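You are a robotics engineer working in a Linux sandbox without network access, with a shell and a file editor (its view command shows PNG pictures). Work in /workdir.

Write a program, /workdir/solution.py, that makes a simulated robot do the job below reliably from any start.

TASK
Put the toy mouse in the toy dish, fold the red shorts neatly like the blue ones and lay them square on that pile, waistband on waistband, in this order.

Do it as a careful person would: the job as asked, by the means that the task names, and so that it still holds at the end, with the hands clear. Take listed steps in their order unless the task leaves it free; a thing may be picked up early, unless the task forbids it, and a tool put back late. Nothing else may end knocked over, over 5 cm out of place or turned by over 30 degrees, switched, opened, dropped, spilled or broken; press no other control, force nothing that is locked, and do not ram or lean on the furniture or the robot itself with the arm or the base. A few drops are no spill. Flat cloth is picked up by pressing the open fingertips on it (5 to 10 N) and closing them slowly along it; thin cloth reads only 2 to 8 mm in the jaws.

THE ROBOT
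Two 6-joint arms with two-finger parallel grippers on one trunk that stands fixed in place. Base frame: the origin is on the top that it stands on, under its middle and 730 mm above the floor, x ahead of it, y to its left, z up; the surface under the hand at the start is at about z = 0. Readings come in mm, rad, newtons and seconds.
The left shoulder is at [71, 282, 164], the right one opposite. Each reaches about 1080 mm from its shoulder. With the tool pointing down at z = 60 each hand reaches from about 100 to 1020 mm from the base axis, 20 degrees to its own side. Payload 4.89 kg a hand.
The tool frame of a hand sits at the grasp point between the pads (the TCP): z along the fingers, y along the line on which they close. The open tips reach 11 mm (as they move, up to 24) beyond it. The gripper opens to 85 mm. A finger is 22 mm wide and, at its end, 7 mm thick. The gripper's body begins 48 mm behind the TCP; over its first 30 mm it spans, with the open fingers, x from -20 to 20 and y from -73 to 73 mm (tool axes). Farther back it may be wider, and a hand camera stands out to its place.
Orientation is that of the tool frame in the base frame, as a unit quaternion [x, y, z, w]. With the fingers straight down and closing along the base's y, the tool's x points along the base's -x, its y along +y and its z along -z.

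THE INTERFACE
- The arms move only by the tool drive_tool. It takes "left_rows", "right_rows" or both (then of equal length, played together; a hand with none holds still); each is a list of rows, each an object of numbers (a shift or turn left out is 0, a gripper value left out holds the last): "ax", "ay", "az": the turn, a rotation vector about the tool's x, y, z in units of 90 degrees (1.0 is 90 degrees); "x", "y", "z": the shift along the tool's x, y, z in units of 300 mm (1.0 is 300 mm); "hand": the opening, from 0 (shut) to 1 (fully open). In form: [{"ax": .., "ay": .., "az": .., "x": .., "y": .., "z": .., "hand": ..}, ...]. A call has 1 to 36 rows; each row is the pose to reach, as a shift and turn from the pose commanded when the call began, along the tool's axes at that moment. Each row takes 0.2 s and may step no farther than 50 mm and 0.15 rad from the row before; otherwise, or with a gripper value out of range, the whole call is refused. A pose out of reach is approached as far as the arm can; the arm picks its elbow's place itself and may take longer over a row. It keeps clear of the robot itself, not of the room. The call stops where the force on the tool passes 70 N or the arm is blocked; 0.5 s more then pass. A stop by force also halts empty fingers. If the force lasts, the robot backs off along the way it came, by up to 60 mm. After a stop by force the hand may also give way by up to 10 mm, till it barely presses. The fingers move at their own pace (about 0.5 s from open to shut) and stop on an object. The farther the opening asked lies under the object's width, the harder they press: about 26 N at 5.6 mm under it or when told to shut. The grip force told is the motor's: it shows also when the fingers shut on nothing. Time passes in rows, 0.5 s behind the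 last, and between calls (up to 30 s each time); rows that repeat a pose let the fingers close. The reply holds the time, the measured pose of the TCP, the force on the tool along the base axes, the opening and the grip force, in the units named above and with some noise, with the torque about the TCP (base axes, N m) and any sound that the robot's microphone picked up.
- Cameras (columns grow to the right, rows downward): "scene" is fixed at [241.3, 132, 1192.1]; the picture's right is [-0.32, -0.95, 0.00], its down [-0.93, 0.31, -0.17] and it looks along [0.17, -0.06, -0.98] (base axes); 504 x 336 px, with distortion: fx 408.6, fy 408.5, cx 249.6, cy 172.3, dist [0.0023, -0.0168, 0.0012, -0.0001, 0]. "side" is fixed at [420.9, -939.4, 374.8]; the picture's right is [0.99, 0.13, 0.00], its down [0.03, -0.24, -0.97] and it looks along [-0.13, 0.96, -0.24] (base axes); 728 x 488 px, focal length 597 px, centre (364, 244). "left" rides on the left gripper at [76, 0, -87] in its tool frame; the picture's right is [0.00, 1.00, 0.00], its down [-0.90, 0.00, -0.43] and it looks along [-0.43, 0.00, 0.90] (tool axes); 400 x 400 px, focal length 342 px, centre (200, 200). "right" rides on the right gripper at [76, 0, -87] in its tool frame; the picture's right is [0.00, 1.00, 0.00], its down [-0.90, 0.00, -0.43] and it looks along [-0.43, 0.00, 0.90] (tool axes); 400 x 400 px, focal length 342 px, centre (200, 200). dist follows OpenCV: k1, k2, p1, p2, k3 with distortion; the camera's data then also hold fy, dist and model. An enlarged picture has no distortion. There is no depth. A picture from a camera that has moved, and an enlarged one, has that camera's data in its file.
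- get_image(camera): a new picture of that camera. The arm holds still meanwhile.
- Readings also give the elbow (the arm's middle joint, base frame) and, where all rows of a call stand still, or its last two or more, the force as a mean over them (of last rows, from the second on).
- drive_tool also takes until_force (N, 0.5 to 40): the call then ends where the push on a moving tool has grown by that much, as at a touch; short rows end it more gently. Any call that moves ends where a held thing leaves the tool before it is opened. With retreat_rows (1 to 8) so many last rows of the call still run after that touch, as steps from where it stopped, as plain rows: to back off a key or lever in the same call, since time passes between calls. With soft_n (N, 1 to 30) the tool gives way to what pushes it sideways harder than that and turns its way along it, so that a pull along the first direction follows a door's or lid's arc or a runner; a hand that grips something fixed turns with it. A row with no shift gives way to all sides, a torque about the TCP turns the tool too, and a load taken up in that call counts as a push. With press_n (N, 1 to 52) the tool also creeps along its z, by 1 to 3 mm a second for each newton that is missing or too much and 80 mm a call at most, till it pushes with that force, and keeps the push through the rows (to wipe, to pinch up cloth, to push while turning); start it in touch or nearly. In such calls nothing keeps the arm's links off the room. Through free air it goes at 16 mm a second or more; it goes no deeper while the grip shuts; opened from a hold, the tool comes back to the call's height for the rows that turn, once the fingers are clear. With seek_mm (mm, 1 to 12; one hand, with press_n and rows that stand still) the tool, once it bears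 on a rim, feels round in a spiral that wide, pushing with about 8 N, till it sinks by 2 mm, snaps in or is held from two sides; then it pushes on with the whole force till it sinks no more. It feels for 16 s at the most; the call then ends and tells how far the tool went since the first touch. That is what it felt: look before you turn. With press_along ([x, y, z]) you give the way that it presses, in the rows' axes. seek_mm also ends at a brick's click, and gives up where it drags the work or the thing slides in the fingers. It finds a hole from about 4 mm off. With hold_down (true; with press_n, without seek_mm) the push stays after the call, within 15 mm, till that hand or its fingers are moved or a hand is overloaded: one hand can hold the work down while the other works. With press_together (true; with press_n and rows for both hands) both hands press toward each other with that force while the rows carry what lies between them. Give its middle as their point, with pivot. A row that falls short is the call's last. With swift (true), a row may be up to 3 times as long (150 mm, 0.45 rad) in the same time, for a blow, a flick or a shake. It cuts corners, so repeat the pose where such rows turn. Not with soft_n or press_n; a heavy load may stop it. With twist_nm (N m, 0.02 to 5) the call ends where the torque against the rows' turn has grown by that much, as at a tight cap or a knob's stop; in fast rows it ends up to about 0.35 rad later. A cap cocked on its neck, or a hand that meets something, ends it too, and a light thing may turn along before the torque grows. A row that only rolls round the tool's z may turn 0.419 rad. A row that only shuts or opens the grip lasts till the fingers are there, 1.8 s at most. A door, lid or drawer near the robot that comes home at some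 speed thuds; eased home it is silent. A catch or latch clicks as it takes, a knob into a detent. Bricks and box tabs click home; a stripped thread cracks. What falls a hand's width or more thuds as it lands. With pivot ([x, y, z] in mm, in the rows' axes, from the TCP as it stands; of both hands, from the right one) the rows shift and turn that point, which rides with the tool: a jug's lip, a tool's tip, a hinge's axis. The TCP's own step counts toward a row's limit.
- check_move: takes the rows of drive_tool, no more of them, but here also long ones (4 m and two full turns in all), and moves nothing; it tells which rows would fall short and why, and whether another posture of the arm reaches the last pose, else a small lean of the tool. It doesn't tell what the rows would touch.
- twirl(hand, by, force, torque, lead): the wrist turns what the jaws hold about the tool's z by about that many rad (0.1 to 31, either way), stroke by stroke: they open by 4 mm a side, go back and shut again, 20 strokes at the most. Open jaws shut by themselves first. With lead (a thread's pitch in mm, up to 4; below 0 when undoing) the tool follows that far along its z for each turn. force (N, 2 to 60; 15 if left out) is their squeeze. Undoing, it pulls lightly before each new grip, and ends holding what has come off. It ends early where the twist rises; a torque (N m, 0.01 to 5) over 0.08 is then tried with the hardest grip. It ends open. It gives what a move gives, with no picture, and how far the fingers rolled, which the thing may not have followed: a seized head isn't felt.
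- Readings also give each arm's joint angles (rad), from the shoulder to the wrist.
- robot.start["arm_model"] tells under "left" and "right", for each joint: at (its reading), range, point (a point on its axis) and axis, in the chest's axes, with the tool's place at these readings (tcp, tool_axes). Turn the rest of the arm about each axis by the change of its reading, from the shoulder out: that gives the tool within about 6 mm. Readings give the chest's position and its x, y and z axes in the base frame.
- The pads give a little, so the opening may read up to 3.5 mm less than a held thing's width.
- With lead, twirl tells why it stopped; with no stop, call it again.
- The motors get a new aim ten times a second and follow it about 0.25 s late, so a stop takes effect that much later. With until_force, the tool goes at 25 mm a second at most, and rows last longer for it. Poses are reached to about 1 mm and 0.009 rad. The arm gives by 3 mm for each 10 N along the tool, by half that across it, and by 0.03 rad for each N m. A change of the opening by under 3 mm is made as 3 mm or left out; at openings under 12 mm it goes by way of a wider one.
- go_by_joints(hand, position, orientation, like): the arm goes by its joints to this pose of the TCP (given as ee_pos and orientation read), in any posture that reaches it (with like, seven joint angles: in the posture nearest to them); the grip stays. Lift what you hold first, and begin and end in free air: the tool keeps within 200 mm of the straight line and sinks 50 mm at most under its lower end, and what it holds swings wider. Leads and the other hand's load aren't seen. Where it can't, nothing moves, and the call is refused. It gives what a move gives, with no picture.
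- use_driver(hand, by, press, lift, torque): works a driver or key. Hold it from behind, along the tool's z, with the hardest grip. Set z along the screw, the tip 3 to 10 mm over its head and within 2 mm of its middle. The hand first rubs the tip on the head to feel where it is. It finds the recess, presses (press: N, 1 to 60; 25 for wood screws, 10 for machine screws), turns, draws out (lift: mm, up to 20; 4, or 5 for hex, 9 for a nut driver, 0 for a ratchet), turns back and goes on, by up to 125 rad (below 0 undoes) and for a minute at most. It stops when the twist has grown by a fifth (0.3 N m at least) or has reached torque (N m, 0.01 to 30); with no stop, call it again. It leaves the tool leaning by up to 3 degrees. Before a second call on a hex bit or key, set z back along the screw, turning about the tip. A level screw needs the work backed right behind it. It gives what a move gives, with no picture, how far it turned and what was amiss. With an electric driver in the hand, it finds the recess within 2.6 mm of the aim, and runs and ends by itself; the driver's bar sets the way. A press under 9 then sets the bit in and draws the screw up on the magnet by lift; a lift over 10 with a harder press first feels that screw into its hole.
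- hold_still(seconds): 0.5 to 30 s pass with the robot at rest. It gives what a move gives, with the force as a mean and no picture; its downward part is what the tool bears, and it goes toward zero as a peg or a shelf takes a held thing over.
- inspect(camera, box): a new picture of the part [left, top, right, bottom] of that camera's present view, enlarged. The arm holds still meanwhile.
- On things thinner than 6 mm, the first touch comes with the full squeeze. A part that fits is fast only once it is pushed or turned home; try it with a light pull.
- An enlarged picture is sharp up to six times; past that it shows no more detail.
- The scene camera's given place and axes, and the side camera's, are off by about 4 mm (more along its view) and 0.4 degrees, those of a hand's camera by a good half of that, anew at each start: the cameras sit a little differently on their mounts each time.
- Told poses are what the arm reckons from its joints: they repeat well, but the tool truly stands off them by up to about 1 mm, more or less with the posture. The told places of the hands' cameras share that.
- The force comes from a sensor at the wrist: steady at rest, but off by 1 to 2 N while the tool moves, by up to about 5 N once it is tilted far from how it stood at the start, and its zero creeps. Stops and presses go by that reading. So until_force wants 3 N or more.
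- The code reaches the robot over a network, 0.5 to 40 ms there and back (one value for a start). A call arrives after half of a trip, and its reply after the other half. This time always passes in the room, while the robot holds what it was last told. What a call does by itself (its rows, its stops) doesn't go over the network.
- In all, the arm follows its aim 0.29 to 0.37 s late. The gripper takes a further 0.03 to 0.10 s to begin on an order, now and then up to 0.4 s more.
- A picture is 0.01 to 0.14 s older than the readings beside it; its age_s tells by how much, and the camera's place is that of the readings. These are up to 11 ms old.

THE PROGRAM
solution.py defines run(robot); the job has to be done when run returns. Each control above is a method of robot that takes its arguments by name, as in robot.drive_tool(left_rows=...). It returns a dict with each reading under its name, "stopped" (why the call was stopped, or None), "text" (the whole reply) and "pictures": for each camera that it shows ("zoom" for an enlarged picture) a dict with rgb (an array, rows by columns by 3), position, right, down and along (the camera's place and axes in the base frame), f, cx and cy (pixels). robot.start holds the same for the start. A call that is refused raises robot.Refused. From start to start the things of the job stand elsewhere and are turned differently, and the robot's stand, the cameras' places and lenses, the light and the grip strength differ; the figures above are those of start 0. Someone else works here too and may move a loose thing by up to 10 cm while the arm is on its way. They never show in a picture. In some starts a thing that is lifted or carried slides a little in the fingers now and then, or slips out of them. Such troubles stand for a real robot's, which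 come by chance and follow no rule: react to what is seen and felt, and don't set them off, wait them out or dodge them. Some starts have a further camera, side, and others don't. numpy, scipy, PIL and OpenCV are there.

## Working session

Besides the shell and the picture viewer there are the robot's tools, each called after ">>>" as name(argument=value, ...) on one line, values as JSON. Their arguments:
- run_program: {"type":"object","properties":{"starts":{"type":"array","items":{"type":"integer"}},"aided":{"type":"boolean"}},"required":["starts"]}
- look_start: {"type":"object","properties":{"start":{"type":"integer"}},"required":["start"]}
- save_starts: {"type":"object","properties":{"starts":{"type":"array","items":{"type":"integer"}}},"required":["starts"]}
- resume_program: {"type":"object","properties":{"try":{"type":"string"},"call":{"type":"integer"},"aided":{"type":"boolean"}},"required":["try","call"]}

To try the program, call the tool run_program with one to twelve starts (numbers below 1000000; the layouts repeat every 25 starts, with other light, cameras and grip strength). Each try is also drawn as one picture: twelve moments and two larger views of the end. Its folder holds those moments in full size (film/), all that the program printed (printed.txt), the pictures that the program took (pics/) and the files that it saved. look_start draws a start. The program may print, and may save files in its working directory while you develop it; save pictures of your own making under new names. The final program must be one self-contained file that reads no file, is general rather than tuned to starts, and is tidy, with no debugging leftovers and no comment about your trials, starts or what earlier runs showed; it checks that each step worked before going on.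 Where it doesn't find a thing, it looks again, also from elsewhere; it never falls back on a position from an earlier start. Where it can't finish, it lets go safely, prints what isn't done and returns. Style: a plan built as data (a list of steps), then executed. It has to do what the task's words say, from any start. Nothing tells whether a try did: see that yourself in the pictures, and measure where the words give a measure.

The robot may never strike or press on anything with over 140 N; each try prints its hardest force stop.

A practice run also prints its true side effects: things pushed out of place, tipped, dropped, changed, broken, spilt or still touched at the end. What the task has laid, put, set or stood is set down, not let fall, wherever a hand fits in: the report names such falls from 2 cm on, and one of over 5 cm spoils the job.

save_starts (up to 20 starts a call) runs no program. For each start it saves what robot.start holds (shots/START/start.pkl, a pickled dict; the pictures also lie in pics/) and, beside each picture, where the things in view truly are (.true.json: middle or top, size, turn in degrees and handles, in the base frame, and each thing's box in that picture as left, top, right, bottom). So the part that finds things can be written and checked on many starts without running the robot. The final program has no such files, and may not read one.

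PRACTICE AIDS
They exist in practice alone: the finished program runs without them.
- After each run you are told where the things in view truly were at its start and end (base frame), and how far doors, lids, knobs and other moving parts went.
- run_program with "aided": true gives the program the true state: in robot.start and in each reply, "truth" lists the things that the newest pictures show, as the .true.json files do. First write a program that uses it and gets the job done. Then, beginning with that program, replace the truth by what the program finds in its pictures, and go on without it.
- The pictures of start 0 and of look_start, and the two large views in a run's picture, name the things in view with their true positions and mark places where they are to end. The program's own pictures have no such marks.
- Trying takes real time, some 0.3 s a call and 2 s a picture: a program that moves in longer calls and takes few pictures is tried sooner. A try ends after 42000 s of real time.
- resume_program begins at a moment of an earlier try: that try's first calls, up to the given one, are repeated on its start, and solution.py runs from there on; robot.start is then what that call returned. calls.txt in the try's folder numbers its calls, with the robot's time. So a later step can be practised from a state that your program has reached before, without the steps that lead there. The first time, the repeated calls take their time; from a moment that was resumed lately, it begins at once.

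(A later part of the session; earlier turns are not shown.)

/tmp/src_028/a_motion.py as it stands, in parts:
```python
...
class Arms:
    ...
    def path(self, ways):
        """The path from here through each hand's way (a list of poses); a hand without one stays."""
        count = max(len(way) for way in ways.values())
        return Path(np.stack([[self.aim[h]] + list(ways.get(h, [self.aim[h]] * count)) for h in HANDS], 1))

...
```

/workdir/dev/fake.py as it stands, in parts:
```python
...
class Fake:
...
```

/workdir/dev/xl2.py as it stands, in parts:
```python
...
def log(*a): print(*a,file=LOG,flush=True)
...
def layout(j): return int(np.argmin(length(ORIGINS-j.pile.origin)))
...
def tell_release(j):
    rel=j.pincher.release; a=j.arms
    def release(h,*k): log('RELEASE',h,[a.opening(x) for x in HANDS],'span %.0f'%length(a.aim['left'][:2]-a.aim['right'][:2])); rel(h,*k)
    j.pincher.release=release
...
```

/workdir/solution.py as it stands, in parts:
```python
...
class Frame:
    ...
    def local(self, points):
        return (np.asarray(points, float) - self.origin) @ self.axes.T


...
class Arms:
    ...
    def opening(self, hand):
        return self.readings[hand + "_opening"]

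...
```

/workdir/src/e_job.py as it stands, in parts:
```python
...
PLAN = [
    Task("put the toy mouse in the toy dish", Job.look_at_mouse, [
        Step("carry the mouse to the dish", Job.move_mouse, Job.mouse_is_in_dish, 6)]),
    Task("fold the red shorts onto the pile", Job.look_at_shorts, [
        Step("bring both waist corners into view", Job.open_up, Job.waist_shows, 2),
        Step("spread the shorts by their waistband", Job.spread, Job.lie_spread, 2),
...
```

```bash
cd /workdir && cat src/e_job.py
```

```text
# ---------------------------------------------------------------------------- the job

class Thing(NamedTuple):
    """What to look for: its colour, least area (mm2), height, and the camera's height for a good look."""
    name: str
    colour: Callable
    least: float
    height: float
    look_from: float


PILE = Thing("pile of blue shorts", TopView.blue, 20000, 28.0, 560.0)
DISH = Thing("toy dish", TopView.yellow, 1200, 27.0, 480.0)
MOUSE = Thing("toy mouse", TopView.purple, 350, 30.0, 480.0)
SHORTS = Thing("red shorts", TopView.red, 12000, 6.0, 700.0)
SEARCH_SPOTS = np.array([(450, 0), (450, 400), (750, 300), (450, -400), (750, -200), (700, 650), (300, 800)], float)

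SPREADING = Lay(335.0, 3.5, 0.5, [(-500, 540), (-495, 470), (-415, 415), (-80, 80), (-30, 35), (0, 16)])
DRAPING = Lay(425.0, 0.0, 0.0, [(310, 356), (280, 281), (60, 78), (0, 15)])
UNCOVERING = [(15, 25, 100), (20, 130, 90), (15, 195, 25)]  # along the waistband, away from it, and height
TURNING = [(-205, 86), (-75, 176), (25, 136), (100, 76)]     # along the pile, and height
LEG_GAP = 26.0
NECK_OPENING = 54.0
HEM_SPOT = (60.0, 180.0)   # where the hand that holds the inner hems ends up, on the pile
NECK_SPOT = (26.0, 246.0)  # and the one that holds the waistband's middle
PILE_BOX = np.array([(0, 0), (317, 278)], float)
PANEL = np.array([(30, 30), (240, 30), (160, 195), (30, 195)], float)  # the plain cloth on top of folded shorts


class Job:
    """What is known of the table, and the steps of the job."""

    def __init__(self, robot):
        self.arms = Arms(robot)
        self.eyes = Eyes(self.arms)
        self.pincher = Pincher(self.arms)
        self.last_seen = {}
        self.table = np.array([BASE["left"], BASE["right"], (0.0, 0.0)])
        self.pile = self.dish = self.mouse = None
        self.view = self.outline = self.marks = None
        self.corners = []

    # ------------------------------------------------------------------------ looking round

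    def overview(self):
        view = TopView([self.eyes.picture("scene")], Frame((450, 100), 0), 900, 10.0, 3.0)
        for patch in view.patches(view.red(), SHORTS.least)[:1]:
            self.table = hull(np.vstack([self.table, table_points(view, middle(patch))]))
        return view

    def hints(self, thing, view):
        """Where the view shows something of the thing's colour, the likeliest place first."""
        spots = [middle(hull(patch)) for patch in view.patches(thing.colour(view), thing.least / 4)]
        return sorted(spots, key=lambda spot: depth_in(self.table, spot) < 0)[:2]

    def places_to_look(self, thing):
        if thing in self.last_seen:
            yield self.last_seen[thing]
        self.arms.travel({hand: Arms.rest(hand) for hand in HANDS})
        yield from self.hints(thing, self.overview())
        yield from SEARCH_SPOTS

    def seek(self, thing, judge):
        """Look down on the thing until it shows whole; gives what the judge makes of the view and its outline."""
        for spot in self.places_to_look(thing):
            for _ in range(3):
                try:
                    picture = self.eyes.look(spot, thing.look_from)
                except Trouble:
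                    break
                view = TopView([picture], Frame(spot, 0), 0.75 * thing.look_from, thing.height)
                patches = view.patches(thing.colour(view), thing.least)
                self.table = hull(np.vstack([self.table, table_points(view, spot)]))
                patches = [patch for patch in patches if depth_in(self.table, middle(hull(patch))) > -20]
                if not patches:
                    break
                centre = middle(hull(patches[0]))
                off_centre, spot = length(centre - spot), centre
                if off_centre < 0.2 * thing.look_from:
                    found = judge(picture, view, patches[0])
                    if found is not None:
                        self.last_seen[thing] = centre
                        return found
        raise Trouble("the %s was not found" % thing.name)

    def survey(self):
        view = self.overview()
        for thing in (PILE, DISH, MOUSE, SHORTS):
            for spot in self.hints(thing, view)[:1]:
                self.last_seen[thing] = spot
        self.find_dish()
        self.find_pile()

    def find_pile(self):
        self.pile = self.seek(PILE, lambda picture, view, outline: pile_frame(view, outline))

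    def find_dish(self):
        self.dish = self.seek(DISH, lambda picture, view, outline: self.dish_in(view, outline))

    @staticmethod
    def dish_in(view, outline):
        """The dish's rim, from all the yellow that lies round a patch of it."""
        parts = [p for p in view.patches(view.yellow(), 150) if length(p - middle(hull(outline))).max() < 150]
        rim = hull(np.vstack(parts + [outline]))
        return rim if np.abs(box_of(rim)[1] - (150, 110)).max() < 25 else None

    def surface(self, spot, margin=0.0):
        """The height of what lies under a spot: the pile, the dish's floor or the table."""
        if depth_at(self.pile.world(FOLDED), spot) > -margin:
            return PILE_HEIGHT
        return 4.0 if depth_in(self.dish, spot) > 0 else 0.0

    # ------------------------------------------------------------------------ the mouse

    def mouse_in(self, picture, spot):
        """The mouse's frame, if the picture shows it near the spot."""
        for _ in range(2):
            view = TopView([picture], Frame(spot, 0), 130, self.surface(spot) + 0.55 * MOUSE_HEIGHT, 1.0)
            body = cv2.morphologyEx(view.purple().astype(np.uint8), cv2.MORPH_OPEN, np.ones((5, 5), np.uint8))
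            patches = view.patches(body, MOUSE.least, bridge=8.0)
            if not patches:
                return None
            mouse = mouse_frame(hull(patches[0]))
            spot = mouse.origin
        return mouse

    def find_mouse(self):
        self.mouse = self.seek(MOUSE, lambda picture, view, outline: self.mouse_in(picture, middle(outline)))

    def mouse_plan(self):
        """The hand, and its poses at the mouse and in the dish; it leans the same way in both, as little as it can."""
        choices, dish = [], box_of(self.dish)[0]
        for hand in HANDS:
            picks, places, costs = [], [], []
            for flip, pitch, slant, turn in itertools.product((0, 180), (0, -12, 12, -24, 24, -36, 36), (0, -12, 12),
                                                              range(0, 360, 15)):
                for poses, spot, yaw in ((picks, self.mouse.origin, self.mouse.yaw + 90 + flip),
                                         (places, dish.origin, dish.yaw + 90 + turn)):
                    poses.append(pose(spot, self.surface(spot) + 1, yaw, Frame((0, 0), yaw).world((slant, pitch))))
                costs.append(abs(pitch) + 3 * abs(slant) + 3 * abs(np.sin(np.radians(turn))))
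            costs, resting = np.array(costs), np.tile(Arms.rest(OTHER[hand]), (len(costs), 1))
            for poses in (np.array(picks), np.array(places)):
                for lift in (0, 110):
                    pair = [raised(poses, lift), resting][::1 if hand == "left" else -1]
                    costs += 20 * misses(np.stack(pair, 1)).max(1)
                roll = np.abs(posture(hand, poses)[3])
                costs += 0.02 * roll + 20 * np.maximum(roll - 150, 0)
            best = np.argmin(costs)
            choices.append((costs[best], hand, picks[best], places[best]))
        cost, hand, pick, place = min(choices, key=lambda choice: choice[0])
        if cost > 20 * MAX_MISS:
            raise Trouble("no hand reaches both the mouse and the dish")
        return hand, pick, place

    def hover(self, hand, goal, opening=None):
        """Bring one hand above a pose, and give that pose with its yaw as the hand now counts it."""
        self.arms.travel({hand: raised(goal, 110), OTHER[hand]: Arms.rest(OTHER[hand])},
                         None if opening is None else {hand: opening})
        return raised(self.arms.aim[hand], -110)

    def move_mouse(self):
        arms = self.arms
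        for _ in range(3):
            hand, pick, place = self.mouse_plan()
            pick = self.hover(hand, touching(pick, 21.0), 58.0)
            arms.move({hand: [raised(pick, 48)]})
            before, self.mouse = self.mouse, self.mouse_in(self.eyes.picture(hand), self.mouse.origin)
            if self.mouse is None:
                raise Trouble("the mouse is no longer where it lay")
            if length(self.mouse.origin - before.origin) < 7 and abs(wrap(2 * (self.mouse.yaw - before.yaw))) < 40:
                break
        arms.move({hand: [raised(pick, 25)]})
        arms.move({hand: [pick]}, step=5.0, until_force=8.0)
        arms.grip({hand: 15.0})
        self.pincher.taken_at[hand] = arms.aim[hand]
        arms.move({hand: [raised(arms.aim[hand], 70)]}, step=24.0)
        if arms.opening(hand) < 17:
            raise Trouble("the jaws missed the mouse")
        place = self.hover(hand, touching(place, 21.0))
        place = self.over_dish(hand, place)
        arms.move({hand: [raised(place, 35)]})
        arms.move({hand: [raised(place, -3)]}, step=5.0, until_force=4.0)
        arms.grip({hand: 46.0})
        arms.move({hand: [raised(arms.aim[hand], 90)]}, step=30.0)
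        self.last_seen[MOUSE] = place[:2]

    def over_dish(self, hand, place):
        """Make sure with the mouse in hand that the dish is still below, and follow it if it is not."""
        view = TopView([self.eyes.picture(hand)], Frame(place[:2], 0), 260, DISH.height)
        if (view.yellow() & ~view.filled(self.dish)).sum() * view.grain**2 < 1500 < view.yellow().sum() * view.grain**2:
            return place
        view = TopView([self.eyes.look(place[:2], 560.0, (hand,), 15.0)], Frame(place[:2], 0), 300, DISH.height)
        rims = [self.dish_in(view, patch) for patch in view.patches(view.yellow(), DISH.least)[:1]]
        if rims and rims[0] is not None:
            place[:2] += middle(rims[0]) - middle(self.dish)
            self.dish, self.last_seen[DISH] = rims[0], middle(rims[0])
        return self.hover(hand, place)

    def look_at_mouse(self):
        self.find_mouse()
        if length(self.mouse.origin - middle(self.dish)) < 200:
            self.find_dish()

    def mouse_is_in_dish(self):
        return depth_in(self.dish, self.mouse.origin) > 18

    # ------------------------------------------------------------------------ spreading

    def relief(self, places):
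        """How high cloth lies at these places."""
        return SHORTS.height + PILE_HEIGHT * np.clip(1 + depth_in(self.pile.world(FOLDED), places) / 40, 0, 1)

    def look_at_shorts(self):
        """Get a view of the whole of the red shorts, their outline, and such marks of theirs as show."""
        def judge(picture, view, outline):
            centre, pictures = middle(hull(outline)), [picture]
            half = length(outline - centre).max() + 25
            if half < 240:
                pictures.insert(0, self.eyes.enlarged(picture, centre, half))
            for _ in range(4):
                view = TopView(pictures, Frame(centre, 0), half + 80, self.relief, 1.0)
                outline = view.patches(view.red(), 0)[0]
                cut = view.cut_off(outline)
                if not len(cut):
                    return view, smooth(outline, 2.0)
                pictures.append(self.eyes.look(cut[len(cut) // 2], SHORTS.look_from - 60))
            return None

        self.view, self.outline = self.seek(SHORTS, judge)
        self.marks = spread_marks(self.outline)
        self.corners = self.marks.corners if self.marks else waist_corners(self.view, self.outline)

    def glance(self, hand):
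        """Make sure, just above the shorts, that they still lie where they were seen."""
        view = TopView([self.eyes.picture(hand)], Frame(self.arms.aim[hand][:2], 0), 130, self.relief, 2.0)
        inside = cv2.erode(view.filled(self.outline).astype(np.uint8), np.ones((21, 21), np.uint8)) > 0
        bare = inside & view.coloured((19, 50), 0.15)
        if bare.sum() * view.grain**2 > 1500:
            raise Trouble("the shorts are no longer where they lay")

    def clear_places(self):
        """Frames in which the shorts have room to lie spread beside the pile, with what speaks against each."""
        places, posts = [], np.array([BASE["left"], BASE["right"], (0.0, 0.0)])
        necks = self.pile.world(list(itertools.product(range(120, 600, 20), range(-500, 100, 20))))
        for turn in range(-40, 41, 10):
            axes = Frame((0, 0), self.pile.yaw + turn)

            def overlap(points, margin):
                return np.maximum(depth_in(SPREAD, axes.local(points - necks[:, None])).max(1) + margin, 0)

            cost = (4 * np.maximum(18 - depth_in(self.table, necks[:, None] + axes.world(SPREAD)).min(1), 0)
                    + 3 * overlap(self.dish, 35) + 2 * overlap(posts, 140)
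                    + 0.4 * overlap(evenly(self.pile.world(FOLDED), 30), 15) + 0.4 * abs(turn))
            for hand, spots in (("left", necks + axes.world((-430, 0))), ("right", necks)):
                cost += np.maximum(np.abs(length(spots - BASE[hand]) - 560) - 270, 0)
            places += [(cost[k], Frame(necks[k], axes.yaw)) for k in np.argsort(cost)[:40:8]]
        return sorted(places, key=lambda place: place[0])

    def spreading_plan(self, holds):
        """Grips, path and place for spreading the shorts from two holds, such that they can be taken up again."""
        plans = []
        for cost, frame in self.clear_places()[:14]:
            if plans and cost + 10 > min(plan[0] for plan in plans):
                break
            hands = HANDS if frame.local(holds[0].spot)[1] > frame.local(holds[1].spot)[1] else HANDS[::-1]
            grips = dict(zip(hands, holds))
            path = hanging_path(grips, frame, SPREADING, self.surface)
            later = self.draping_plan(frame.world((-440, 0)), frame.world((10, 0)))[1]
            plans.append((cost + 10 * (max(path.miss - 6, 0) + max(later.miss - 6, 0)), grips, path, frame))
        return min(plans, key=lambda plan: plan[0])[1:]

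    def top_grip(self, spot, yaw, **more):
        return Grip(spot, self.surface(spot, 25), yaw, **more)

    def draw(self, grip, way):
        """Pinch cloth with the hand that is better placed, take it through the way and let it go."""
        paths = {hand: carry_path({hand: grip}, {hand: way}) for hand in HANDS}
        hand = min(HANDS, key=lambda hand: paths[hand].cost)
        self.pincher.take({hand: grip}, paths[hand], self.glance)
        self.pincher.carry(paths[hand], 2, 2 + len(way), [hand])
        self.pincher.release([hand])

    def uncover(self, corner):
        """Lift what lies on the far end of the waistband, and lay it away from it."""
        tip = farthest(self.outline, bearing(corner.edge + 0.3 * corner.inward))
        into = bearing(middle(self.outline) - tip)
        spot = tip + 28 * heading(into)
        self.draw(self.top_grip(spot, into + 90),
                  [pose(spot + along * corner.edge + away * corner.inward, z, into + 90) for along, away, z in UNCOVERING])

    def open_up(self):
        if not self.corners:
            raise Trouble("no waist corner shows")
        self.uncover(self.corners[0])

    def lie_doubled(self):
        """Whether the shorts lie on the pile in roughly the shape of halved or folded ones."""
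        return (depth_at(self.outline, self.pile.world((150, 100))) > 0
                and min(match(shape, self.outline, [self.pile.yaw]).gap for shape in (HALVED, FOLDED)) < 25)

    def waist_shows(self):
        return len(self.corners) == 2 and not self.lie_doubled()

    def spread(self):
        holds = [self.top_grip(c.point + 13 * c.edge + 17 * c.inward, bearing(c.inward)) for c in self.corners]
        grips, path, frame = self.spreading_plan(holds)
        self.pincher.take(grips, path, self.glance)
        self.last_seen[SHORTS] = frame.world((-220, 0))
        self.pincher.hang_and_lay(path, frame, SPREADING, self.surface)

    def lie_spread(self):
        if not self.marks or self.marks.gap > 14:
            return False
        hems = self.marks.hems
        return (np.abs(hems[:, 0] + 450).max() < 50 and hems[0, 1] - hems[1, 1] < 150
                and self.draping_plan(self.marks.frame.world((-450, 0)), self.marks.frame.origin)[1].miss <= MAX_MISS)

    # ------------------------------------------------------------------------ leg on leg

    def close_legs(self):
        """Draw one leg's inner hem up to the other's, so that one hand can gather both."""
        frame, hems = self.marks.frame, self.marks.hems
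        moved = int(hems[1, 0] > hems[0, 0])
        outward = frame.yaw + (90 if moved == 0 else -90)
        point = frame.world(hems[moved] + (22, 0))
        grip = edge_grip(point, self.surface(point, 10), outward, 28.0)
        goal = grip.spot + (hems[1 - moved] - hems[moved]) @ frame.axes + LEG_GAP * heading(outward)
        self.draw(grip, [pose(goal, self.surface(goal, 20) + z, outward) for z in (25, 8)])

    def legs_lie_close(self):
        return self.lie_spread() and self.marks.hems[0, 1] - self.marks.hems[1, 1] < 42

    def hem_frame(self):
        return Frame(self.pile.world(HEM_SPOT), self.pile.yaw - 4)

    def draping_plan(self, hems, neck, gap=20.0):
        """Grips on the centre line, their path and lay: the left hand gathers both inner hems, the right takes the waistband."""
        up = unit(neck - hems)
        grips = {"left": self.top_grip(hems + 25 * up, bearing(up) + 90, opening=min(gap + 50, 85.0), reads=(2.6, 24.0)),
                 "right": self.top_grip(neck - 12 * up, bearing(up) + 90, opening=NECK_OPENING, reads=(4.2, 7.3))}
        lay = DRAPING._replace(taut=length(grips["left"].spot - grips["right"].spot) + 4)
        return grips, hanging_path(grips, self.hem_frame(), lay, self.surface), lay

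    def drape(self):
        self.find_pile()
        frame, hems = self.marks.frame, self.marks.hems
        grips, path, lay = self.draping_plan(frame.world((hems[:, 0].max(), hems[:, 1].mean())), frame.origin, hems[0, 1] - hems[1, 1])
        self.pincher.take(grips, path, self.glance)
        self.last_seen[SHORTS] = self.pile.world((150, -50))
        self.pincher.hang_and_lay(path, self.hem_frame(), lay, self.surface)

    def lie_draped(self):
        found = match(HALVED, self.pile.local(self.outline), [0.0])
        return found.outward < 26 and found.inward < 22 and length(found.frame.world((150, 350)) - (158, 95)) < 30

    # ------------------------------------------------------------------------ the waist over the legs

    def turn_waist(self):
        pile, outline, grips, ways = self.pile, self.outline, {}, {}
        corners = [farthest(outline, pile.yaw + turn) for turn in (-135, -55)]
        band = Frame(corners[0], bearing(corners[1] - corners[0]))
        level = np.abs(band.local(outline)[:, 1] - 18) < 6
        for hand, side, bite, reads in (("left", 1, 30.0, HOLDING), ("right", -1, 36.0, (4.5, 24.0))):
            point = farthest(outline[level], band.yaw + 90 + 90 * side)
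            grips[hand] = grip = edge_grip(point, self.surface(point, 10), band.yaw + 90 - 80 * side, bite, reads)
            across = pile.local(grip.spot)[0], NECK_SPOT[0] + (0 if hand == "left" else 145)
            ways[hand] = [pose(pile.world((np.interp(w, (-250, 100), across), w)), z,
                               grip.yaw + side * np.interp(w, (-250, 100), (0, 140))) for w, z in TURNING]
        path = carry_path(grips, ways)
        self.pincher.take(grips, path, self.glance)
        self.pincher.carry(path, 2, 2 + len(TURNING), HANDS, step=35.0)
        self.pincher.release(["right"], pile.axes.T @ (25.0, -30.0))
        self.last_seen[SHORTS] = pile.world((155, 135))
        yaw = self.arms.aim["left"][3]
        self.arms.move({"left": [pose(pile.world(np.add(NECK_SPOT, (0, -45))), 68, yaw), pose(pile.world(NECK_SPOT), 48, yaw)],
                        "right": [loosened(raised(self.arms.aim["right"], 60))] * 2}, step=30.0)
        self.pincher.release(["left"])

    def lie_folded(self):
        local = self.pile.local(self.outline)
        beyond = (np.array([local.min(0), local.max(0)]) - PILE_BOX) * [[-1], [1]]
        return (beyond.max() < 22 and beyond.min() > -28 and match(FOLDED, local, [0.0]).inward < 24
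                and creased_share(self.view, self.pile.world(PANEL)) < 0.07)

    # ------------------------------------------------------------------------ letting go

    def let_go(self):
        """Put back what the hands still hold where they took it, and open them."""
        arms = self.arms
        held = {hand: spot for hand, spot in self.pincher.taken_at.items() if self.pincher.holds(hand)}
        try:
            if held:
                arms.move({hand: [pose(spot, z, arms.aim[hand][3]) for z in ((spot[2] + arms.aim[hand][2]) / 2 + 20, spot[2] + 10)]
                           for hand, spot in held.items()})
        except Trouble:
            for hand in held:
                arms.play({hand: np.linspace(arms.aim[hand], pose(arms.aim[hand], 0, arms.aim[hand][3], arms.aim[hand][4:]), 30)},
                          until_force=5.0)
        self.pincher.release(HANDS)


# ---------------------------------------------------------------------------- the plan

class Step(NamedTuple):
    words: str
    act: Callable
    worked: Callable  # whether the latest look shows its result
    tries: int


class Task(NamedTuple):
    words: str
    look: Callable
    steps: list


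PLAN = [
    Task("put the toy mouse in the toy dish", Job.look_at_mouse, [
        Step("carry the mouse to the dish", Job.move_mouse, Job.mouse_is_in_dish, 6)]),
    Task("fold the red shorts onto the pile", Job.look_at_shorts, [
        Step("bring both waist corners into view", Job.open_up, Job.waist_shows, 2),
        Step("spread the shorts by their waistband", Job.spread, Job.lie_spread, 2),
        Step("draw the legs together", Job.close_legs, Job.legs_lie_close, 3),
        Step("lay the shorts leg on leg across the pile", Job.drape, Job.lie_draped, 2),
        Step("turn the waist over onto the legs", Job.turn_waist, Job.lie_folded, 2)]),
]


def next_step(job, task):
    """Look, and give the step after the last one whose result shows; None if that is the task's last."""
    task.look(job)
    following = None
    for step in reversed(task.steps):
        if step.worked(job):
            break
        following = step
    return following


def carry_out(job, task):
    tried = []
    while step := next_step(job, task):
        if tried.count(step) == step.tries:
            raise Trouble("it did not work to " + step.words)
        tried.append(step)
        try:
            step.act(job)
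        except Trouble as trouble:
            print("Could not %s: %s." % (step.words, trouble))
            job.let_go()


def run(robot):
    job, left = Job(robot), list(PLAN)
    try:
        job.survey()
        while left:
            carry_out(job, left[0])
            left.pop(0)
    except Trouble as trouble:
        print("Stopped: %s." % trouble)
    for task in left:
        print("Not done: %s." % task.words)
    try:
        job.arms.travel({hand: Arms.rest(hand) for hand in HANDS})
    except Trouble as trouble:
        print("The hands are not back at rest: %s." % trouble)
```

```bash
cd /workdir && cat dev/xl2.py dev/x.sh dev/all.py dev/vw.py dev/chk.py dev/rsm.py dev/dry.py dev/fake.py dev/lg.sh dev/pinches.py dev/outl.py dev/ed.py dev/tags.py; ls runs | tail -30
```

```text
# ---- experiment helpers
import time,pickle,sys
np.set_printoptions(precision=1, suppress=True, linewidth=200)
A=lambda *a: np.array(a,float)
T0=time.time(); D={}; LOG=open('log.txt','w')
def log(*a): print(*a,file=LOG,flush=True)
def truth(a,name): return [t for t in a.readings.get('truth',[]) if t['name']==name]
def red(a,F,out=print):
    t=truth(a,'red shorts')
    if t:
        t=t[0]; f=lambda p:np.r_[F.local(p[:2]),p[2]].round().astype(int).tolist()
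        out('red: own',[f(p) for p in t['own_corners']],'neck',f(t['neck']),'top',t['top_z'],'open',t['lies_open'])
def variant(robot):
    p=robot.start.get('pictures') or {}
    return {'scene':1,'zoom':2,'side':3}.get(next(iter(p),None),0)
def keep(name,obj): pickle.dump(obj,open(name+'.pkl','wb'))
def watch(j):
    "log every call, keep every picture"
    a=j.arms; note=a.note; D['pics']=[]; D['job']={}; n=[0]
    def noted(r):
        note(r); n[0]+=1; f=sys._getframe(1); names=[]
        while f and f.f_code.co_name!='run': names.append(f.f_code.co_name); f=f.f_back
        names=[x for x in names if x not in('play','follow','move','<lambda>')]
        log(n[0],'t%.1f(%d)'%(a.readings['time_s'],time.time()-T0),'<'.join(names[:3]),(r.get('stopped') or '')[:60],*[f"| {h[0]} {a.measured(h).round().astype(int).tolist()} F{a.force(h)} o{a.opening(h)}" for h in HANDS])
        if 'short' in r.get('text',''): log('TEXT',r['text'][:300].replace('\n',' '))
        return r
    a.note=noted
    for name in('picture','enlarged'):
        def wrapped(*args,fn=getattr(j.eyes,name)):
            p=fn(*args); f=sys._getframe(1); names=[]
            while f and f.f_code.co_name!='run': names.append(f.f_code.co_name); f=f.f_back
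            t=truth(a,'red shorts')
            D['pics'].append(dict(p,call=n[0],by=names,truth=t[0] if t else None))
            if j.pile: red(a,j.pile,log)
            return p
        setattr(j.eyes,name,wrapped)
def done(j):
    D.update(pile=j.pile and (j.pile.origin,j.pile.yaw),dish=j.dish,table=j.table); keep('data',D)
    print('real %d s'%(time.time()-T0))
def run(robot):
    import traceback
    j=Job(robot); watch(j)
    try: body(j,j.arms)
    except Exception as t:
        log(traceback.format_exc()); print('FAILED',repr(t)[:150],[f.name for f in traceback.extract_tb(t.__traceback__)][2:])
    done(j)
def mouse(j):
    j.survey()
    for k in range(4):
        if j.mouse_is_in_dish(): break
        try: j.move_mouse()
        except Trouble as t: print('trouble',t)
ORIGINS=np.array([[569, 349], [509, 372], [419, 344], [515, 484], [204, 228], [212, 402], [528, 333], [537, 326], [391, 193], [257, 248], [340, 263], [536, 417], [521, 448], [498, 372], [466, 410], [430, 400], [388, 332], [505, 467], [258, 190], [411, 224], [481, 509], [311, 807], [320, 178], [414, 193], [339, 188]])
def layout(j): return int(np.argmin(length(ORIGINS-j.pile.origin)))
def report(j,tag):
    t=truth(j.arms,'red shorts')
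    if t:
        t=t[0]; f=lambda p:'%d,%d'%tuple(j.pile.local(p[:2]))
        print(tag,'own',*[f(p) for p in t['own_corners']],'neck',f(t['neck']),'top %d open %.2f'%(t['top_z'],t['lies_open']))
def tell_release(j):
    rel=j.pincher.release; a=j.arms
    def release(h,*k): log('RELEASE',h,[a.opening(x) for x in HANDS],'span %.0f'%length(a.aim['left'][:2]-a.aim['right'][:2])); rel(h,*k)
    j.pincher.release=release
def shot(j,tag,cam,target=None,half=120):
    p=j.eyes.picture(cam)
    if target is not None: p=j.eyes.enlarged(p,np.array(target[:2]),half)
    D['pics'][-1]['tag']=tag
#!/bin/bash
cat /workdir/src/[a-y]_*.py /workdir/dev/xl2.py - > /workdir/solution.py
mkdir -p /tmp/smoke; cd /tmp/smoke; python3 -c "
import sys,runpy;sys.path.insert(0,'/workdir/dev')
from fake import Fake
runpy.run_path('/workdir/solution.py')['run'](Fake(4))" 2>&1 | tail -3 | cut -c1-300
python3 -m pyflakes /workdir/solution.py 2>/dev/null | grep -i undefined
date
import sys,glob,pickle,json,os
sys.path.insert(0,'/workdir/dev')
from mont import *
from geo import loadpic
from lay2 import L
from fake import Fake
exec(''.join(open(f).read() for f in sorted(glob.glob('/workdir/src/[a-y]_*.py'))))
np.set_printoptions(precision=1, suppress=True, linewidth=160)
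def img(v): return (v.rgb[...,::-1]*255).astype(np.uint8).copy()
def draw(im,v,P,c=(0,255,0),closed=True,t=1): cv2.polylines(im,[np.round(v.pixels(P)*8).astype(np.int32)],closed,c,t,cv2.LINE_AA,3)
def mark(im,v,p,c=(0,255,0),r=4): cv2.circle(im,tuple(np.round(v.pixels(p)).astype(int).tolist()),r,c,1,cv2.LINE_AA)
def save(ims,cols,labels=None,size=None,name='a'): cv2.imwrite(f'/workdir/v/{name}.png',mont([i[::-1].copy() for i in ims],cols,labels,size))
def PF(s): return Frame(L[s]['o'],L[s]['yaw'])
def load(run,s): return pickle.load(open(f'/workdir/runs/{run:03d}_start{s}/data.pkl','rb'))
def CF(s):
    "the heap's corner frame in a layout"
    a=np.array([(110,-107),(212,-25),(150,60),(15,-4)],float); b=L[s]['own'][:,:2]
    m=(a-a.mean(0)).T@(b-b.mean(0)); yaw=bearing((m[0,0]+m[1,1],m[0,1]-m[1,0]))
    return Frame(b.mean(0)-Frame((0,0),yaw).world(a.mean(0)),yaw)
def stub(s):
    j=Job(Fake(s)); l=L[s]; j.overview(); j.arms.travel({h:Arms.rest(h) for h in HANDS})
    fs=[f for f in sorted(glob.glob(f'/workdir/runs/*_start{s}/data.pkl'))[::-1] if int(f.split('/')[3][:3])>=24]
    if fs: j.table=pickle.load(open(fs[0],'rb'))['table']
    j.pile=PF(s); j.dish=Frame(l['dish'],l['dyaw']).world([(-75,-55),(75,-55),(75,55),(-75,55)])
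    return j
def views(run,s):
    d=load(run,s); j=Job.__new__(Job); j.pile=Frame(*d['pile']); j.dish=d['dish']; j.table=d['table']; groups=[]
    for p in d['pics']:
        if 'look_at_shorts' not in p['by']: continue
        if 'judge' not in p['by']: groups.append([p])
        elif p['f']>400: groups[-1].insert(0,p)
        else: groups[-1].append(p)
    return j,groups
def starts(run): return sorted(int(f.split('start')[1]) for f in glob.glob(f'/workdir/runs/{run:03d}_start*'))
def shorts_view(j,g):
    t=[p['truth'] for p in g if p['truth']]; t=t[0] if t else None
    v=TopView(g,Frame(j.pile.world((150,-150)),0),600,j.relief,3); o=v.patches(v.red(),0)[0]; c=middle(hull(o))
    v=TopView(g,Frame(c,0),length(o-c).max()+105,j.relief,1.0)
    return v,smooth(v.patches(v.red(),0)[0],2.0),t
STEPS=('uncover','open_up','spread_by','spread','close_legs','drape','turn_waist','square_up','let_go')
def groups(run,s):
    "job, and a list of [step before, pictures of the look, pictures in the next step]"
    d=load(run,s); j=Job.__new__(Job); j.pile=Frame(*d['pile']); j.dish=d['dish']; j.table=d['table']; G=[]; step='heap'; fresh=True
    for p in d['pics']:
        if 'look_at_shorts' not in p['by']:
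            k=[k for k in STEPS if k in p['by']]
            if k and G: step=k[0]; fresh=True; G[-1][2].append(p)
        elif 'judge' not in p['by']:
            if fresh: G.append([step,[p],[]])
            else: G[-1][1]=[p]
            fresh=False
        elif p['f']>400: G[-1][1].insert(0,p)
        else: G[-1][1].append(p)
    return j,G
def see(j,g):
    j.view,j.outline,t=shorts_view(j,g); j.marks=spread_marks(j.outline)
    j.corners=j.marks.corners if j.marks else waist_corners(j.view,j.outline); return t
# vw.py RUN steps cols [starts]: views after the named steps ('all', 'last')
exec(open('/workdir/dev/all.py').read())
run=int(sys.argv[1]); picks=sys.argv[2].split(','); ss=[int(x) for x in sys.argv[4].split(',')] if len(sys.argv)>4 else starts(run); cols=int(sys.argv[3])
px=int(os.environ.get('PX',1800//cols)); ims=[];lab=[]
for k in picks:
  for s in ss:
    j,G=groups(run,s)
    for n,(step,g,_) in enumerate(G):
        if not(k==step or k=='all' or k=='last' and n==len(G)-1 or k=='late' and n>=int(os.environ.get('FROM',4))): continue
        t=see(j,g); o=j.pile.local(j.outline); o=np.vstack([o,[(0,0),(317,278)]]) if (depth_in([(0,0),(317,0),(317,278),(0,278)],o)>50).any() else o
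        c=(o.min(0)+o.max(0))/2; half=np.ptp(o,axis=0).max()/2+15
        v=TopView(g,Frame(j.pile.world(c),j.pile.yaw-90),half,j.relief,2*half/px); im=img(v); im[~v.seen]//=2
        draw(im,v,j.pile.world([(0,0),(317,0),(317,278),(0,278)]),(255,255,255))
        for q in j.corners: draw(im,v,[q.point+25*q.inward,q.point,q.point+50*q.edge],(0,255,255),False)
        if j.marks:
            for q in j.marks.frame.world(np.vstack([j.marks.hems,(0,0)])): mark(im,v,q,(0,255,255),2)
        if t:
            for q in t['own_corners']: mark(im,v,q[:2],r=3)
            mark(im,v,t['neck'][:2],(255,255,0),3)
        ims.append(im); lab.append(f"{s}:{n} {step[:6]}")
save(ims,cols,lab,(px,px))
# chk.py RUN.. : which step's result each look shows
exec(open('/workdir/dev/all.py').read())
for run in map(int,sys.argv[1:]):
  for s in starts(run):
    j,G=groups(run,s); out=[]
    for step,g,nxt in G:
        see(j,g); k=max([n+1 for n,st in enumerate(PLAN[1].steps) if st.worked(j)],default=0); bare=[]
        for p in nxt:
            if 'find_pile' in p['by']: continue
            tip=np.array(p['position'])+111*np.array(p['along'])/0.9
            v=TopView([p],Frame(tip[:2],0),130,j.relief,2.0)
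            inside=cv2.erode(v.filled(j.outline).astype(np.uint8),np.ones((21,21),np.uint8))>0
            bare.append((inside&v.coloured((19,50),0.15)).sum()*4)
        out.append('%s>%d%s'%(step[:4],k,'(%d)'%max(bare) if bare and max(bare)>100 else ''))
    print(run,s,*out)
# rsm.py RUN START : prints python that restores the job's knowledge
exec(open('/workdir/dev/all.py').read())
d=load(int(sys.argv[1]),int(sys.argv[2]))
print("def restore(j):\n    j.pile=Frame(%s,%.2f); j.dish=np.array(%s); j.table=np.array(%s)"%(np.round(d['pile'][0],1).tolist(),d['pile'][1],d['dish'].round(1).tolist(),d['table'].round(1).tolist()))
# kinematic dry run of all the cloth steps with made-up outlines
exec(open('/workdir/dev/all.py').read())
import time,traceback
HALFP=np.array([(0,0),(186,0),(272,266),(299,455),(35,463),(8,269),(0,269)],float)
FLATP=np.vstack([HALFP[1:6],HALFP[5:0:-1]*(-1,1)])
def ccw(P): P=np.array(P); return P if cv2.contourArea(np.float32(P),True)>0 else P[::-1]
class Fk(Fake):
    def drive_tool(s,**k):
        r=Fake.drive_tool(s,**k)
        for h in HANDS:
            r[h+'_ft_force']=[0,0,7. if 'press_n' in k else 0.]
            if r[h+'_opening']<1: r[h+'_opening']=s.st[h+'_opening']=4.
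        return r
def heaps():
    j,G=views(29,9); F=CF(9); out=[]
    for g in G:
        v,o,t=shorts_view(j,g); out.append((F.local(o),[F.local(r) for r in waist_corners(v,o)]))
    return out
def dry(s,steps):
    j=stub(s); j.arms.robot.__class__=Fk; j.eyes.picture=lambda *a:None; out=[]
    tk=j.pincher.take
    def take(g,p,*a,**k): out.append('%s m%.0f'%(''.join(h[0] for h in g),p.miss)); return tk(g,p,*a,**k)
    j.pincher.take=take
    j.pincher.tauten=lambda lay: lay.taut
    t=time.time()
    try: steps(j,s)
    except Exception as e: out.append('FAIL '+repr(e)[:70]+str([f.name for f in traceback.extract_tb(e.__traceback__)][2:]))
    print(s,*out,'%.0fs'%(time.time()-t),flush=True)
"kinematic stand-in for the robot: checks row limits, counts time"
import numpy as np,pickle
from scipy.spatial.transform import Rotation as Rot
class Fake:
    class Refused(Exception): pass
    def __init__(s,n):
        s.start=pickle.load(open(f'/workdir/shots/{n}/start.pkl','rb')); s.st={k:v for k,v in s.start.items() if k!='pictures'}; s.log=[]
    def drive_tool(s,**k):
        n=0
        for h in('left','right'):
            rows=k.get(h+'_rows')
            if not rows: continue
            n=len(rows); assert n<=36
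            p=np.array(s.st[h+'_ee_pos']); R=Rot.from_quat(s.st[h+'_orientation']); lp=np.zeros(3); lr=Rot.identity(); m=3 if k.get('swift') else 1
            for r in rows:
                d=np.array([r.get(c,0) for c in 'xyz'])*300; q=Rot.from_rotvec(np.array([r.get('a'+c,0) for c in 'xyz'])*np.pi/2)
                assert np.linalg.norm(d-lp)<=50*m and (lr.inv()*q).magnitude()<=0.15*m,(np.linalg.norm(d-lp),(lr.inv()*q).magnitude())
                lp,lr=d,q
                if 'hand' in r: s.st[h+'_opening']=r['hand']*85
            s.st[h+'_ee_pos']=p+R.apply(lp); s.st[h+'_orientation']=(R*lr).as_quat()
        s.st['time_s']+=0.2*n+0.5
        return dict(s.st,stopped=None)
    def get_image(s,camera): return dict(pictures={camera:s.start['pictures'][camera]})
#!/bin/bash
# lg.sh RUN START PATTERN : log lines, shortened
grep -E "$3" /workdir/runs/$(printf %03d $1)_start$2/log.txt | sed -E 's/t[0-9.]+\([0-9]+\) //; s/stopped in row ([0-9]+) \((.)[a-z]* hand\)[^|]*/STOP\1\2 /; s/, /,/g; s/ +/ /g' | cut -c1-${4:-190}
# pinches.py RUN STEP cols [starts]: the hand pictures at the pinches of a step
exec(open('/workdir/dev/all.py').read())
run=int(sys.argv[1]); ims=[];lab=[]
for s in (map(int,sys.argv[4].split(',')) if len(sys.argv)>4 else starts(run)):
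    for p in load(run,s)['pics']:
        if sys.argv[2] in p['by'] and 'look_at_shorts' not in p['by']: ims.append(p['rgb'][::-1,:,::-1][:300]); lab.append(f"{s} {p['camera']} {p['call']}")
cols=int(sys.argv[3]); w=min(400,1800//cols); save(ims,cols,lab,(w,w*3//4))
# outlines of all shorts views of runs, labelled by the step before them, cached
exec(open('/workdir/dev/all.py').read())
def outlines(run):
    f=f'/tmp/outl{run}.pkl'
    if os.path.exists(f): return pickle.load(open(f,'rb'))
    out=[]
    for s in starts(run):
        d=load(run,s); j=Job.__new__(Job); j.pile=Frame(*d['pile']); j.dish=d['dish']; G={}; step='heap'; n=0
        for p in d['pics']:
            if 'look_at_shorts' not in p['by']:
                for k in ('uncover','spread_by','close_legs','drape','turn_waist','square_up','reopen'):
                    if k in p['by'] and (step!=k or (n,step) in G): step=k; n+=1
                continue
            if 'judge' not in p['by']: G[n,step]=[p]
            elif p['f']>400: G[n,step].insert(0,p)
            else: G[n,step].append(p)
        for (n,step),g in G.items():
            v,o,t=shorts_view(j,g); out.append((run,s,step,j.pile.local(o)))
    pickle.dump(out,open(f,'wb')); return out
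def sub(f,*pairs):
    s=open(f).read()
    for a,b in zip(pairs[::2],pairs[1::2]):
        assert s.count(a)==1,(f,a,s.count(a)); s=s.replace(a,b)
    open(f,'w').write(s)
def cut(f,a,b,new):
    s=open(f).read(); i=s.index(a); k=s.index(b,i) if b else len(s); open(f,'w').write(s[:i]+new+s[k:])
# tags.py RUN cols size : the tagged pictures
exec(open('/workdir/dev/all.py').read())
run=int(sys.argv[1]); ims=[];lab=[]
for s in starts(run):
    for p in load(run,s)['pics']:
        if 'tag' in p: ims.append(p['rgb'][::-1,:,::-1]); lab.append(f"{s} {p['tag']}")
save(ims,int(sys.argv[2]),lab,(int(sys.argv[3]),)*2)
029_start9
030_start0
030_start12
030_start2
030_start20
030_start3
030_start5
030_start8
030_start9
031_start0
031_start12
031_start2
031_start20
031_start3
031_start5
031_start8
031_start9
032_start0
032_start1
032_start14
032_start16
032_start2
032_start20
032_start22
032_start5
032_start7
032_start9
033_start7
034_start7
035_start7
```

```bash
cd /workdir && cat > dev/xl3.py <<'E'

# ---- traced real run
_real_run=run
E
cat > dev/xl4.py <<'E'
def traced(j):
    out=[]
    def wrap_step(st):
        def act(job):
            out.append(st.act.__name__[:6]); log('STEP',st.act.__name__); st.act(job)
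        return st._replace(act=act)
    PLAN[:]=[t._replace(steps=[wrap_step(s) for s in t.steps]) for t in PLAN]
    pinch=j.pincher.pinch
    def pinched(grips,posed):
        pinch(grips,posed); out.append('('+' '.join('%s%.1f'%(h[0],j.arms.opening(h)) for h in grips)+')')
    j.pincher.pinch=pinched
    return out
def finish(j,out):
    print(*out)
    if j.outline is not None:
        o=j.pile.local(j.outline); print('L%d r %d..%d w %d..%d t%d'%(layout(j),o[:,0].min(),o[:,0].max(),o[:,1].min(),o[:,1].max(),j.arms.readings['time_s']))
def body(j,a):
    global Job
    out=traced(j); tell_release(j); keepjob=Job
    Job_=Job
    class Job(Job_):
        def __new__(c,robot): return j
    try: _real_run(a.robot)
    finally: finish(j,out)
E
cat > dev/full.sh <<'E'
#!/bin/bash
cat /workdir/src/[a-y]_*.py /workdir/dev/xl3.py /workdir/dev/xl2.py /workdir/dev/xl4.py > /workdir/solution.py
[ -n "$1" ] && cat - >> /workdir/solution.py
mkdir -p /tmp/smoke; cd /tmp/smoke; python3 -c "
import sys,runpy;sys.path.insert(0,'/workdir/dev')
from fake import Fake
runpy.run_path('/workdir/solution.py')['run'](Fake(4))" 2>&1 | tail -5 | cut -c1-300
python3 -m pyflakes /workdir/solution.py 2>/dev/null | grep -i undefined
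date
E
chmod +x dev/full.sh; dev/full.sh; cat /tmp/t.py | head -40
```

```text
Stopped: the toy dish was not found.
Not done: put the toy mouse in the toy dish.
Not done: fold the red shorts onto the pile.

real 1 s
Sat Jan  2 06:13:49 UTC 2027
exec(open('/workdir/dev/dry.py').read())
H=heaps()
def steps(j,s):
    F=CF(s)
    j.uncover(F.world(H[0][0]),F.world(H[0][1][0]))
    j.spread_by([j.corner_grip(F.world(r)) for r in H[1][1]])
    o=smooth(ccw(j.laid.world(np.c_[15-FLATP[:,1],FLATP[:,0]*0.95])),2.0); j.close_legs(o); j.drape(o)
    o=smooth(ccw(j.pile.world(HALFP+(6,-285))),2.0); j.turn_waist(o)
for s in map(int,sys.argv[1:]): dry(s,steps)
```

>>> run_program(starts=[0,14], aided=true)

```text
start 0: the program ran to its end; ended at 207 s after 124 calls; force stops 0; side effects: none; picture: runs/036_start0/film.png
truly, at the start (base frame, mm): toy mouse middle [810.0, 319.0, 45.0], turned 82.0 degrees; toy dish top [243.0, -255.0, 4.0], turned 23.0 degrees; red shorts middle [377.0, 170.0, 34.0], its own corners (two of the hem, then the upper outer ends) [[398.0, 128.0, 1.0], [492.0, 218.0, 1.0], [425.0, 297.0, 5.0], [295.0, 224.0, 2.0]], the middle of its top edge [422.0, 234.0, 1.0], 18% lying open
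truly, at the end (base frame, mm): toy mouse middle [239.0, -259.0, 17.0], turned -143.0 degrees; toy dish top [243.0, -255.0, 4.0], turned 23.0 degrees; red shorts middle [761.0, 348.0, 43.0], its own corners (two of the hem, then the upper outer ends) [[919.0, 318.0, 37.0], [927.0, 290.0, 43.0], [906.0, 415.0, 38.0], [866.0, 413.0, 52.0]], the middle of its top edge [765.0, 537.0, 44.0], 30% lying open
move_m open_u (l2.3) spread (l4.3 r5.0) close_ (l2.6) drape (l5.3 r6.3) turn_w (l5.0 r6.9)
L0 r -1..313 w 6..279 t206
real 1099 s

start 14: the program ran to its end; ended at 220 s after 137 calls; force stops 0; side effects: none; picture: runs/036_start14/film.png
truly, at the start (base frame, mm): toy mouse middle [694.0, 326.0, 45.0], turned 69.0 degrees; toy dish top [276.0, -254.0, 4.0], turned 19.0 degrees; red shorts middle [323.0, 151.0, 34.0], its own corners (two of the hem, then the upper outer ends) [[355.0, 117.0, 1.0], [419.0, 231.0, 1.0], [331.0, 287.0, 5.0], [228.0, 178.0, 2.0]], the middle of its top edge [347.0, 225.0, 1.0], 18% lying open; folded blue shorts middle [671.0, 360.0, 24.0], turned -54.0 degrees; folded blue shorts middle [660.0, 346.0, 8.0], turned -57.0 degrees
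truly, at the end (base frame, mm): toy mouse middle [276.0, -256.0, 17.0], turned -161.0 degrees; toy dish top [276.0, -254.0, 4.0], turned 19.0 degrees; red shorts middle [635.0, 369.0, 46.0], its own corners (two of the hem, then the upper outer ends) [[789.0, 266.0, 34.0], [789.0, 272.0, 50.0], [773.0, 387.0, 33.0], [632.0, 386.0, 75.0]], the middle of its top edge [698.0, 542.0, 54.0], 28% lying open
Could not bring both waist corners into view: no waist corner shows.
Stopped: it did not work to bring both waist corners into view.
Not done: fold the red shorts onto the pile.
move_m open_u (l4.8) spread (l4.4 r3.6) close_ (l2.5) drape (l4.0 r8.0) (r6.8) turn_w (l4.8 r8.4) open_u
L14 r -15..318 w -3..269 t220
real 1164 s
```

```bash
cd /workdir && FROM=2 python3 dev/vw.py 36 late 5
```

```text
(no output)
```

View /workdir/v/a.png

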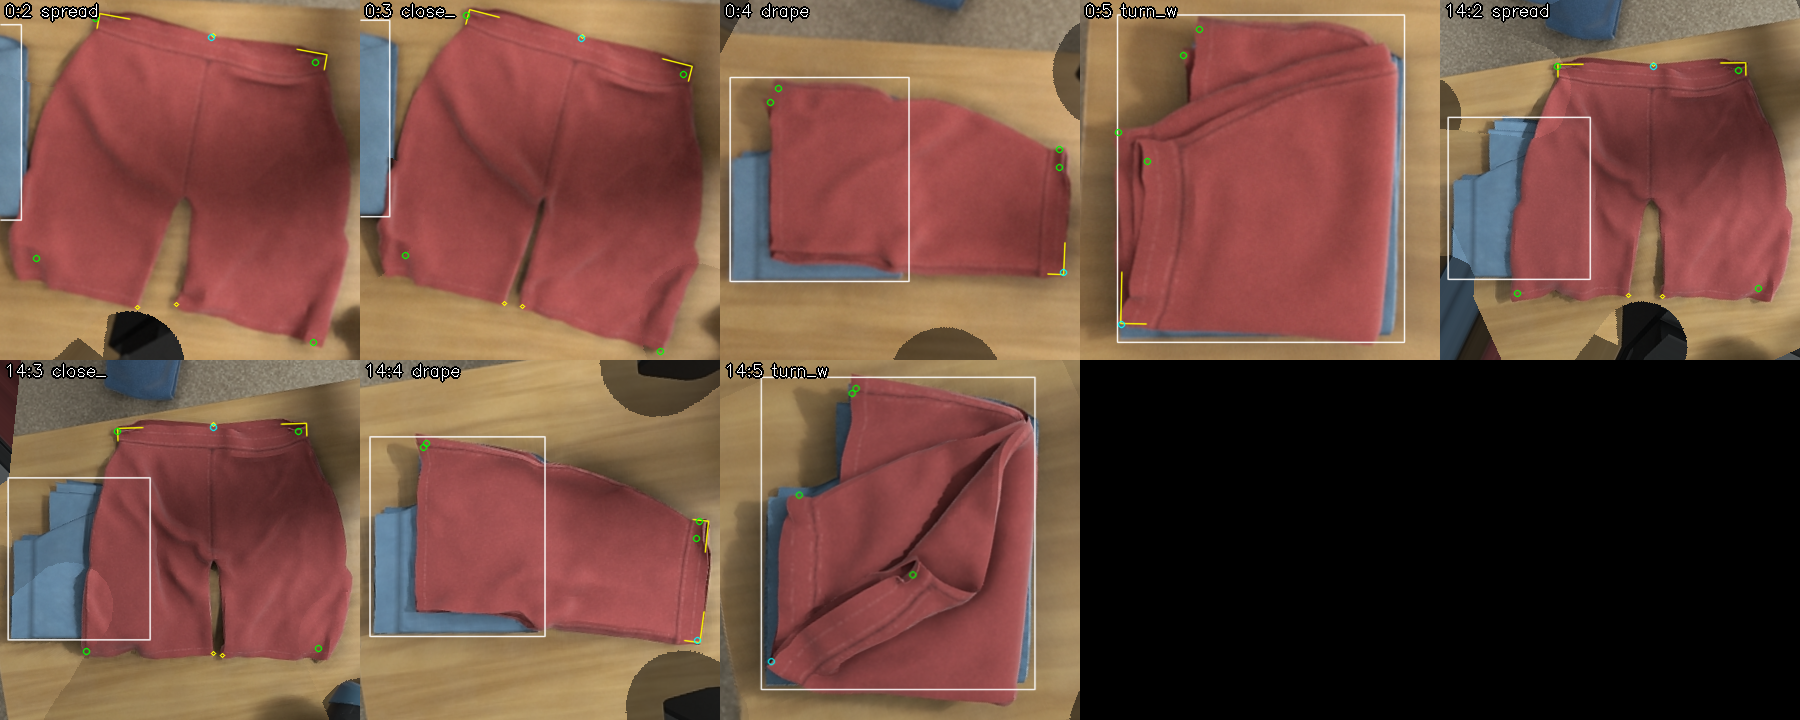

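```bash
cd /workdir && awk '/STEP turn_waist/,/STEP open_up/' runs/036_start14/log.txt | sed -E 's/t[0-9.]+\([0-9]+\) //; s/, /,/g; s/ +/ /g' | cut -c1-200 | head -24; python3 dev/pinches.py 36 turn_waist 4; ls runs/036_start14/film
```

```text
STEP turn_waist
113 travel<take<turn_waist | l [280,283,108,-49,-6,-14] F[0.9 0.9 0.6] o44.5 | r [365,125,107,-69,-3,8] F[0.3 0.2 0.9] o49.6
114 approach<take<turn_waist | l [280,282,6,-49,-7,-16] F[1.1 0.4 1.6] o44.5 | r [365,125,3,-69,-4,9] F[-0.7 0.8 2.6] o50.0
115 picture<wrapped<glance | l [280,282,6,-49,-7,-16] F[1.1 0.4 1.6] o44.5 | r [365,125,3,-69,-4,9] F[-0.7 0.8 2.6] o50.0
red: own [[306,188,33],[300,193,49],[167,-243,32],[155,-235,1]] neck [-2,-244,18] top 64.0 open 0.47
116 picture<wrapped<glance | l [280,282,6,-49,-7,-16] F[1.1 0.4 1.6] o44.5 | r [365,125,3,-69,-4,9] F[-0.7 0.8 2.6] o50.0
red: own [[306,188,33],[300,193,49],[167,-243,32],[155,-235,1]] neck [-2,-244,18] top 64.0 open 0.47
117 pinch<pinched<take | l [280,281,4,-49,-6,-15] F[0.7 1.7 3.3] o44.8 | r [364,125,2,-69,-4,9] F[0.4 0.6 4.8] o50.0
118 pinch<pinched<take | l [280,282,4,-49,-6,-15] F[1.5 0.8 7. ] o44.8 | r [364,125,2,-69,-4,9] F[-1.9 -0.1 8.7] o50.4
119 pinch<pinched<take | l [288,274,6,-49,-6,-16] F[-1.8 1.7 8.9] o14.8 | r [360,137,6,-69,-4,9] F[ 0.3 -1.6 8.4] o14.8
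120 pinch<pinched<take | l [292,268,28,-49,-7,-16] F[0.3 0.1 0.7] o4.8 | r [357,144,26,-69,-4,9] F[0.3 0.1 0. ] o8.4
121 carry<turn_waist<act | l [560,445,74,91,3,-7] F[ 1.1 -0.6 0.3] o4.4 | r [644,328,73,151,4,14] F[-0.6 0.1 0.2] o4.0
RELEASE ['right'] [4.4,4.0] span 145
122 grip<release<release | l [560,445,73,91,3,-7] F[ 1.1 -0.4 0.1] o4.4 | r [644,328,73,151,4,14] F[ 0.1 -1.1 0.6] o31.9
123 release<release<turn_waist | l [560,445,73,91,3,-7] F[ 1.3 -0.3 0.1] o4.4 | r [633,290,142,151,3,13] F[-0.5 0. -0.4] o31.9
124 turn_waist<act<carry_out | l [679,529,45,91,2,-6] F[-1.1 -0.5 1.7] o4.4 | r [633,290,203,151,5,13] F[ 0. -0.4 -0.6] o31.9
RELEASE ['left'] [4.4,31.9] span 245
125 grip<release<release | l [679,530,45,91,2,-6] F[0.7 0.6 0.4] o31.5 | r [633,290,203,151,5,13] F[ 0.4 -0.9 -0.5] o31.9
126 release<release<turn_waist | l [680,529,115,91,2,-5] F[0.7 0.3 0.3] o31.5 | r [633,290,202,151,5,13] F[ 0.2 -0.7 -0.3] o31.9
127 travel<look<seek | l [655,340,564,-30,13,22] F[ 2.1 0.7 -1.7] o85.1 | r [429,-634,358,45,0,0] F[-0.3 0.6 0.4] o31.9
128 grip<look<seek | l [655,340,564,-30,13,22] F[ 2. 0.5 -1.9] o85.1 | r [429,-634,358,45,0,0] F[0.1 0.6 0.3] o31.9
129 picture<wrapped<look | l [655,340,564,-30,13,22] F[ 2. 0.5 -1.9] o85.1 | r [429,-634,358,45,0,0] F[0.1 0.6 0.3] o31.9
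red: own [[306,182,34],[301,185,50],[198,239,33],[117,124,75]] neck [28,268,54] top 86.0 open 0.28
130 enlarged<wrapped<judge | l [655,340,564,-30,13,22] F[ 2. 0.5 -1.9] o85.1 | r [429,-634,358,45,0,0] F[0.1 0.6 0.3] o31.9
00_0s.png
01_14s.png
02_27s.png
03_46s.png
04_62s.png
05_78s.png
06_103s.png
07_119s.png
08_143s.png
09_170s.png
10_197s.png
11_220s.png
```

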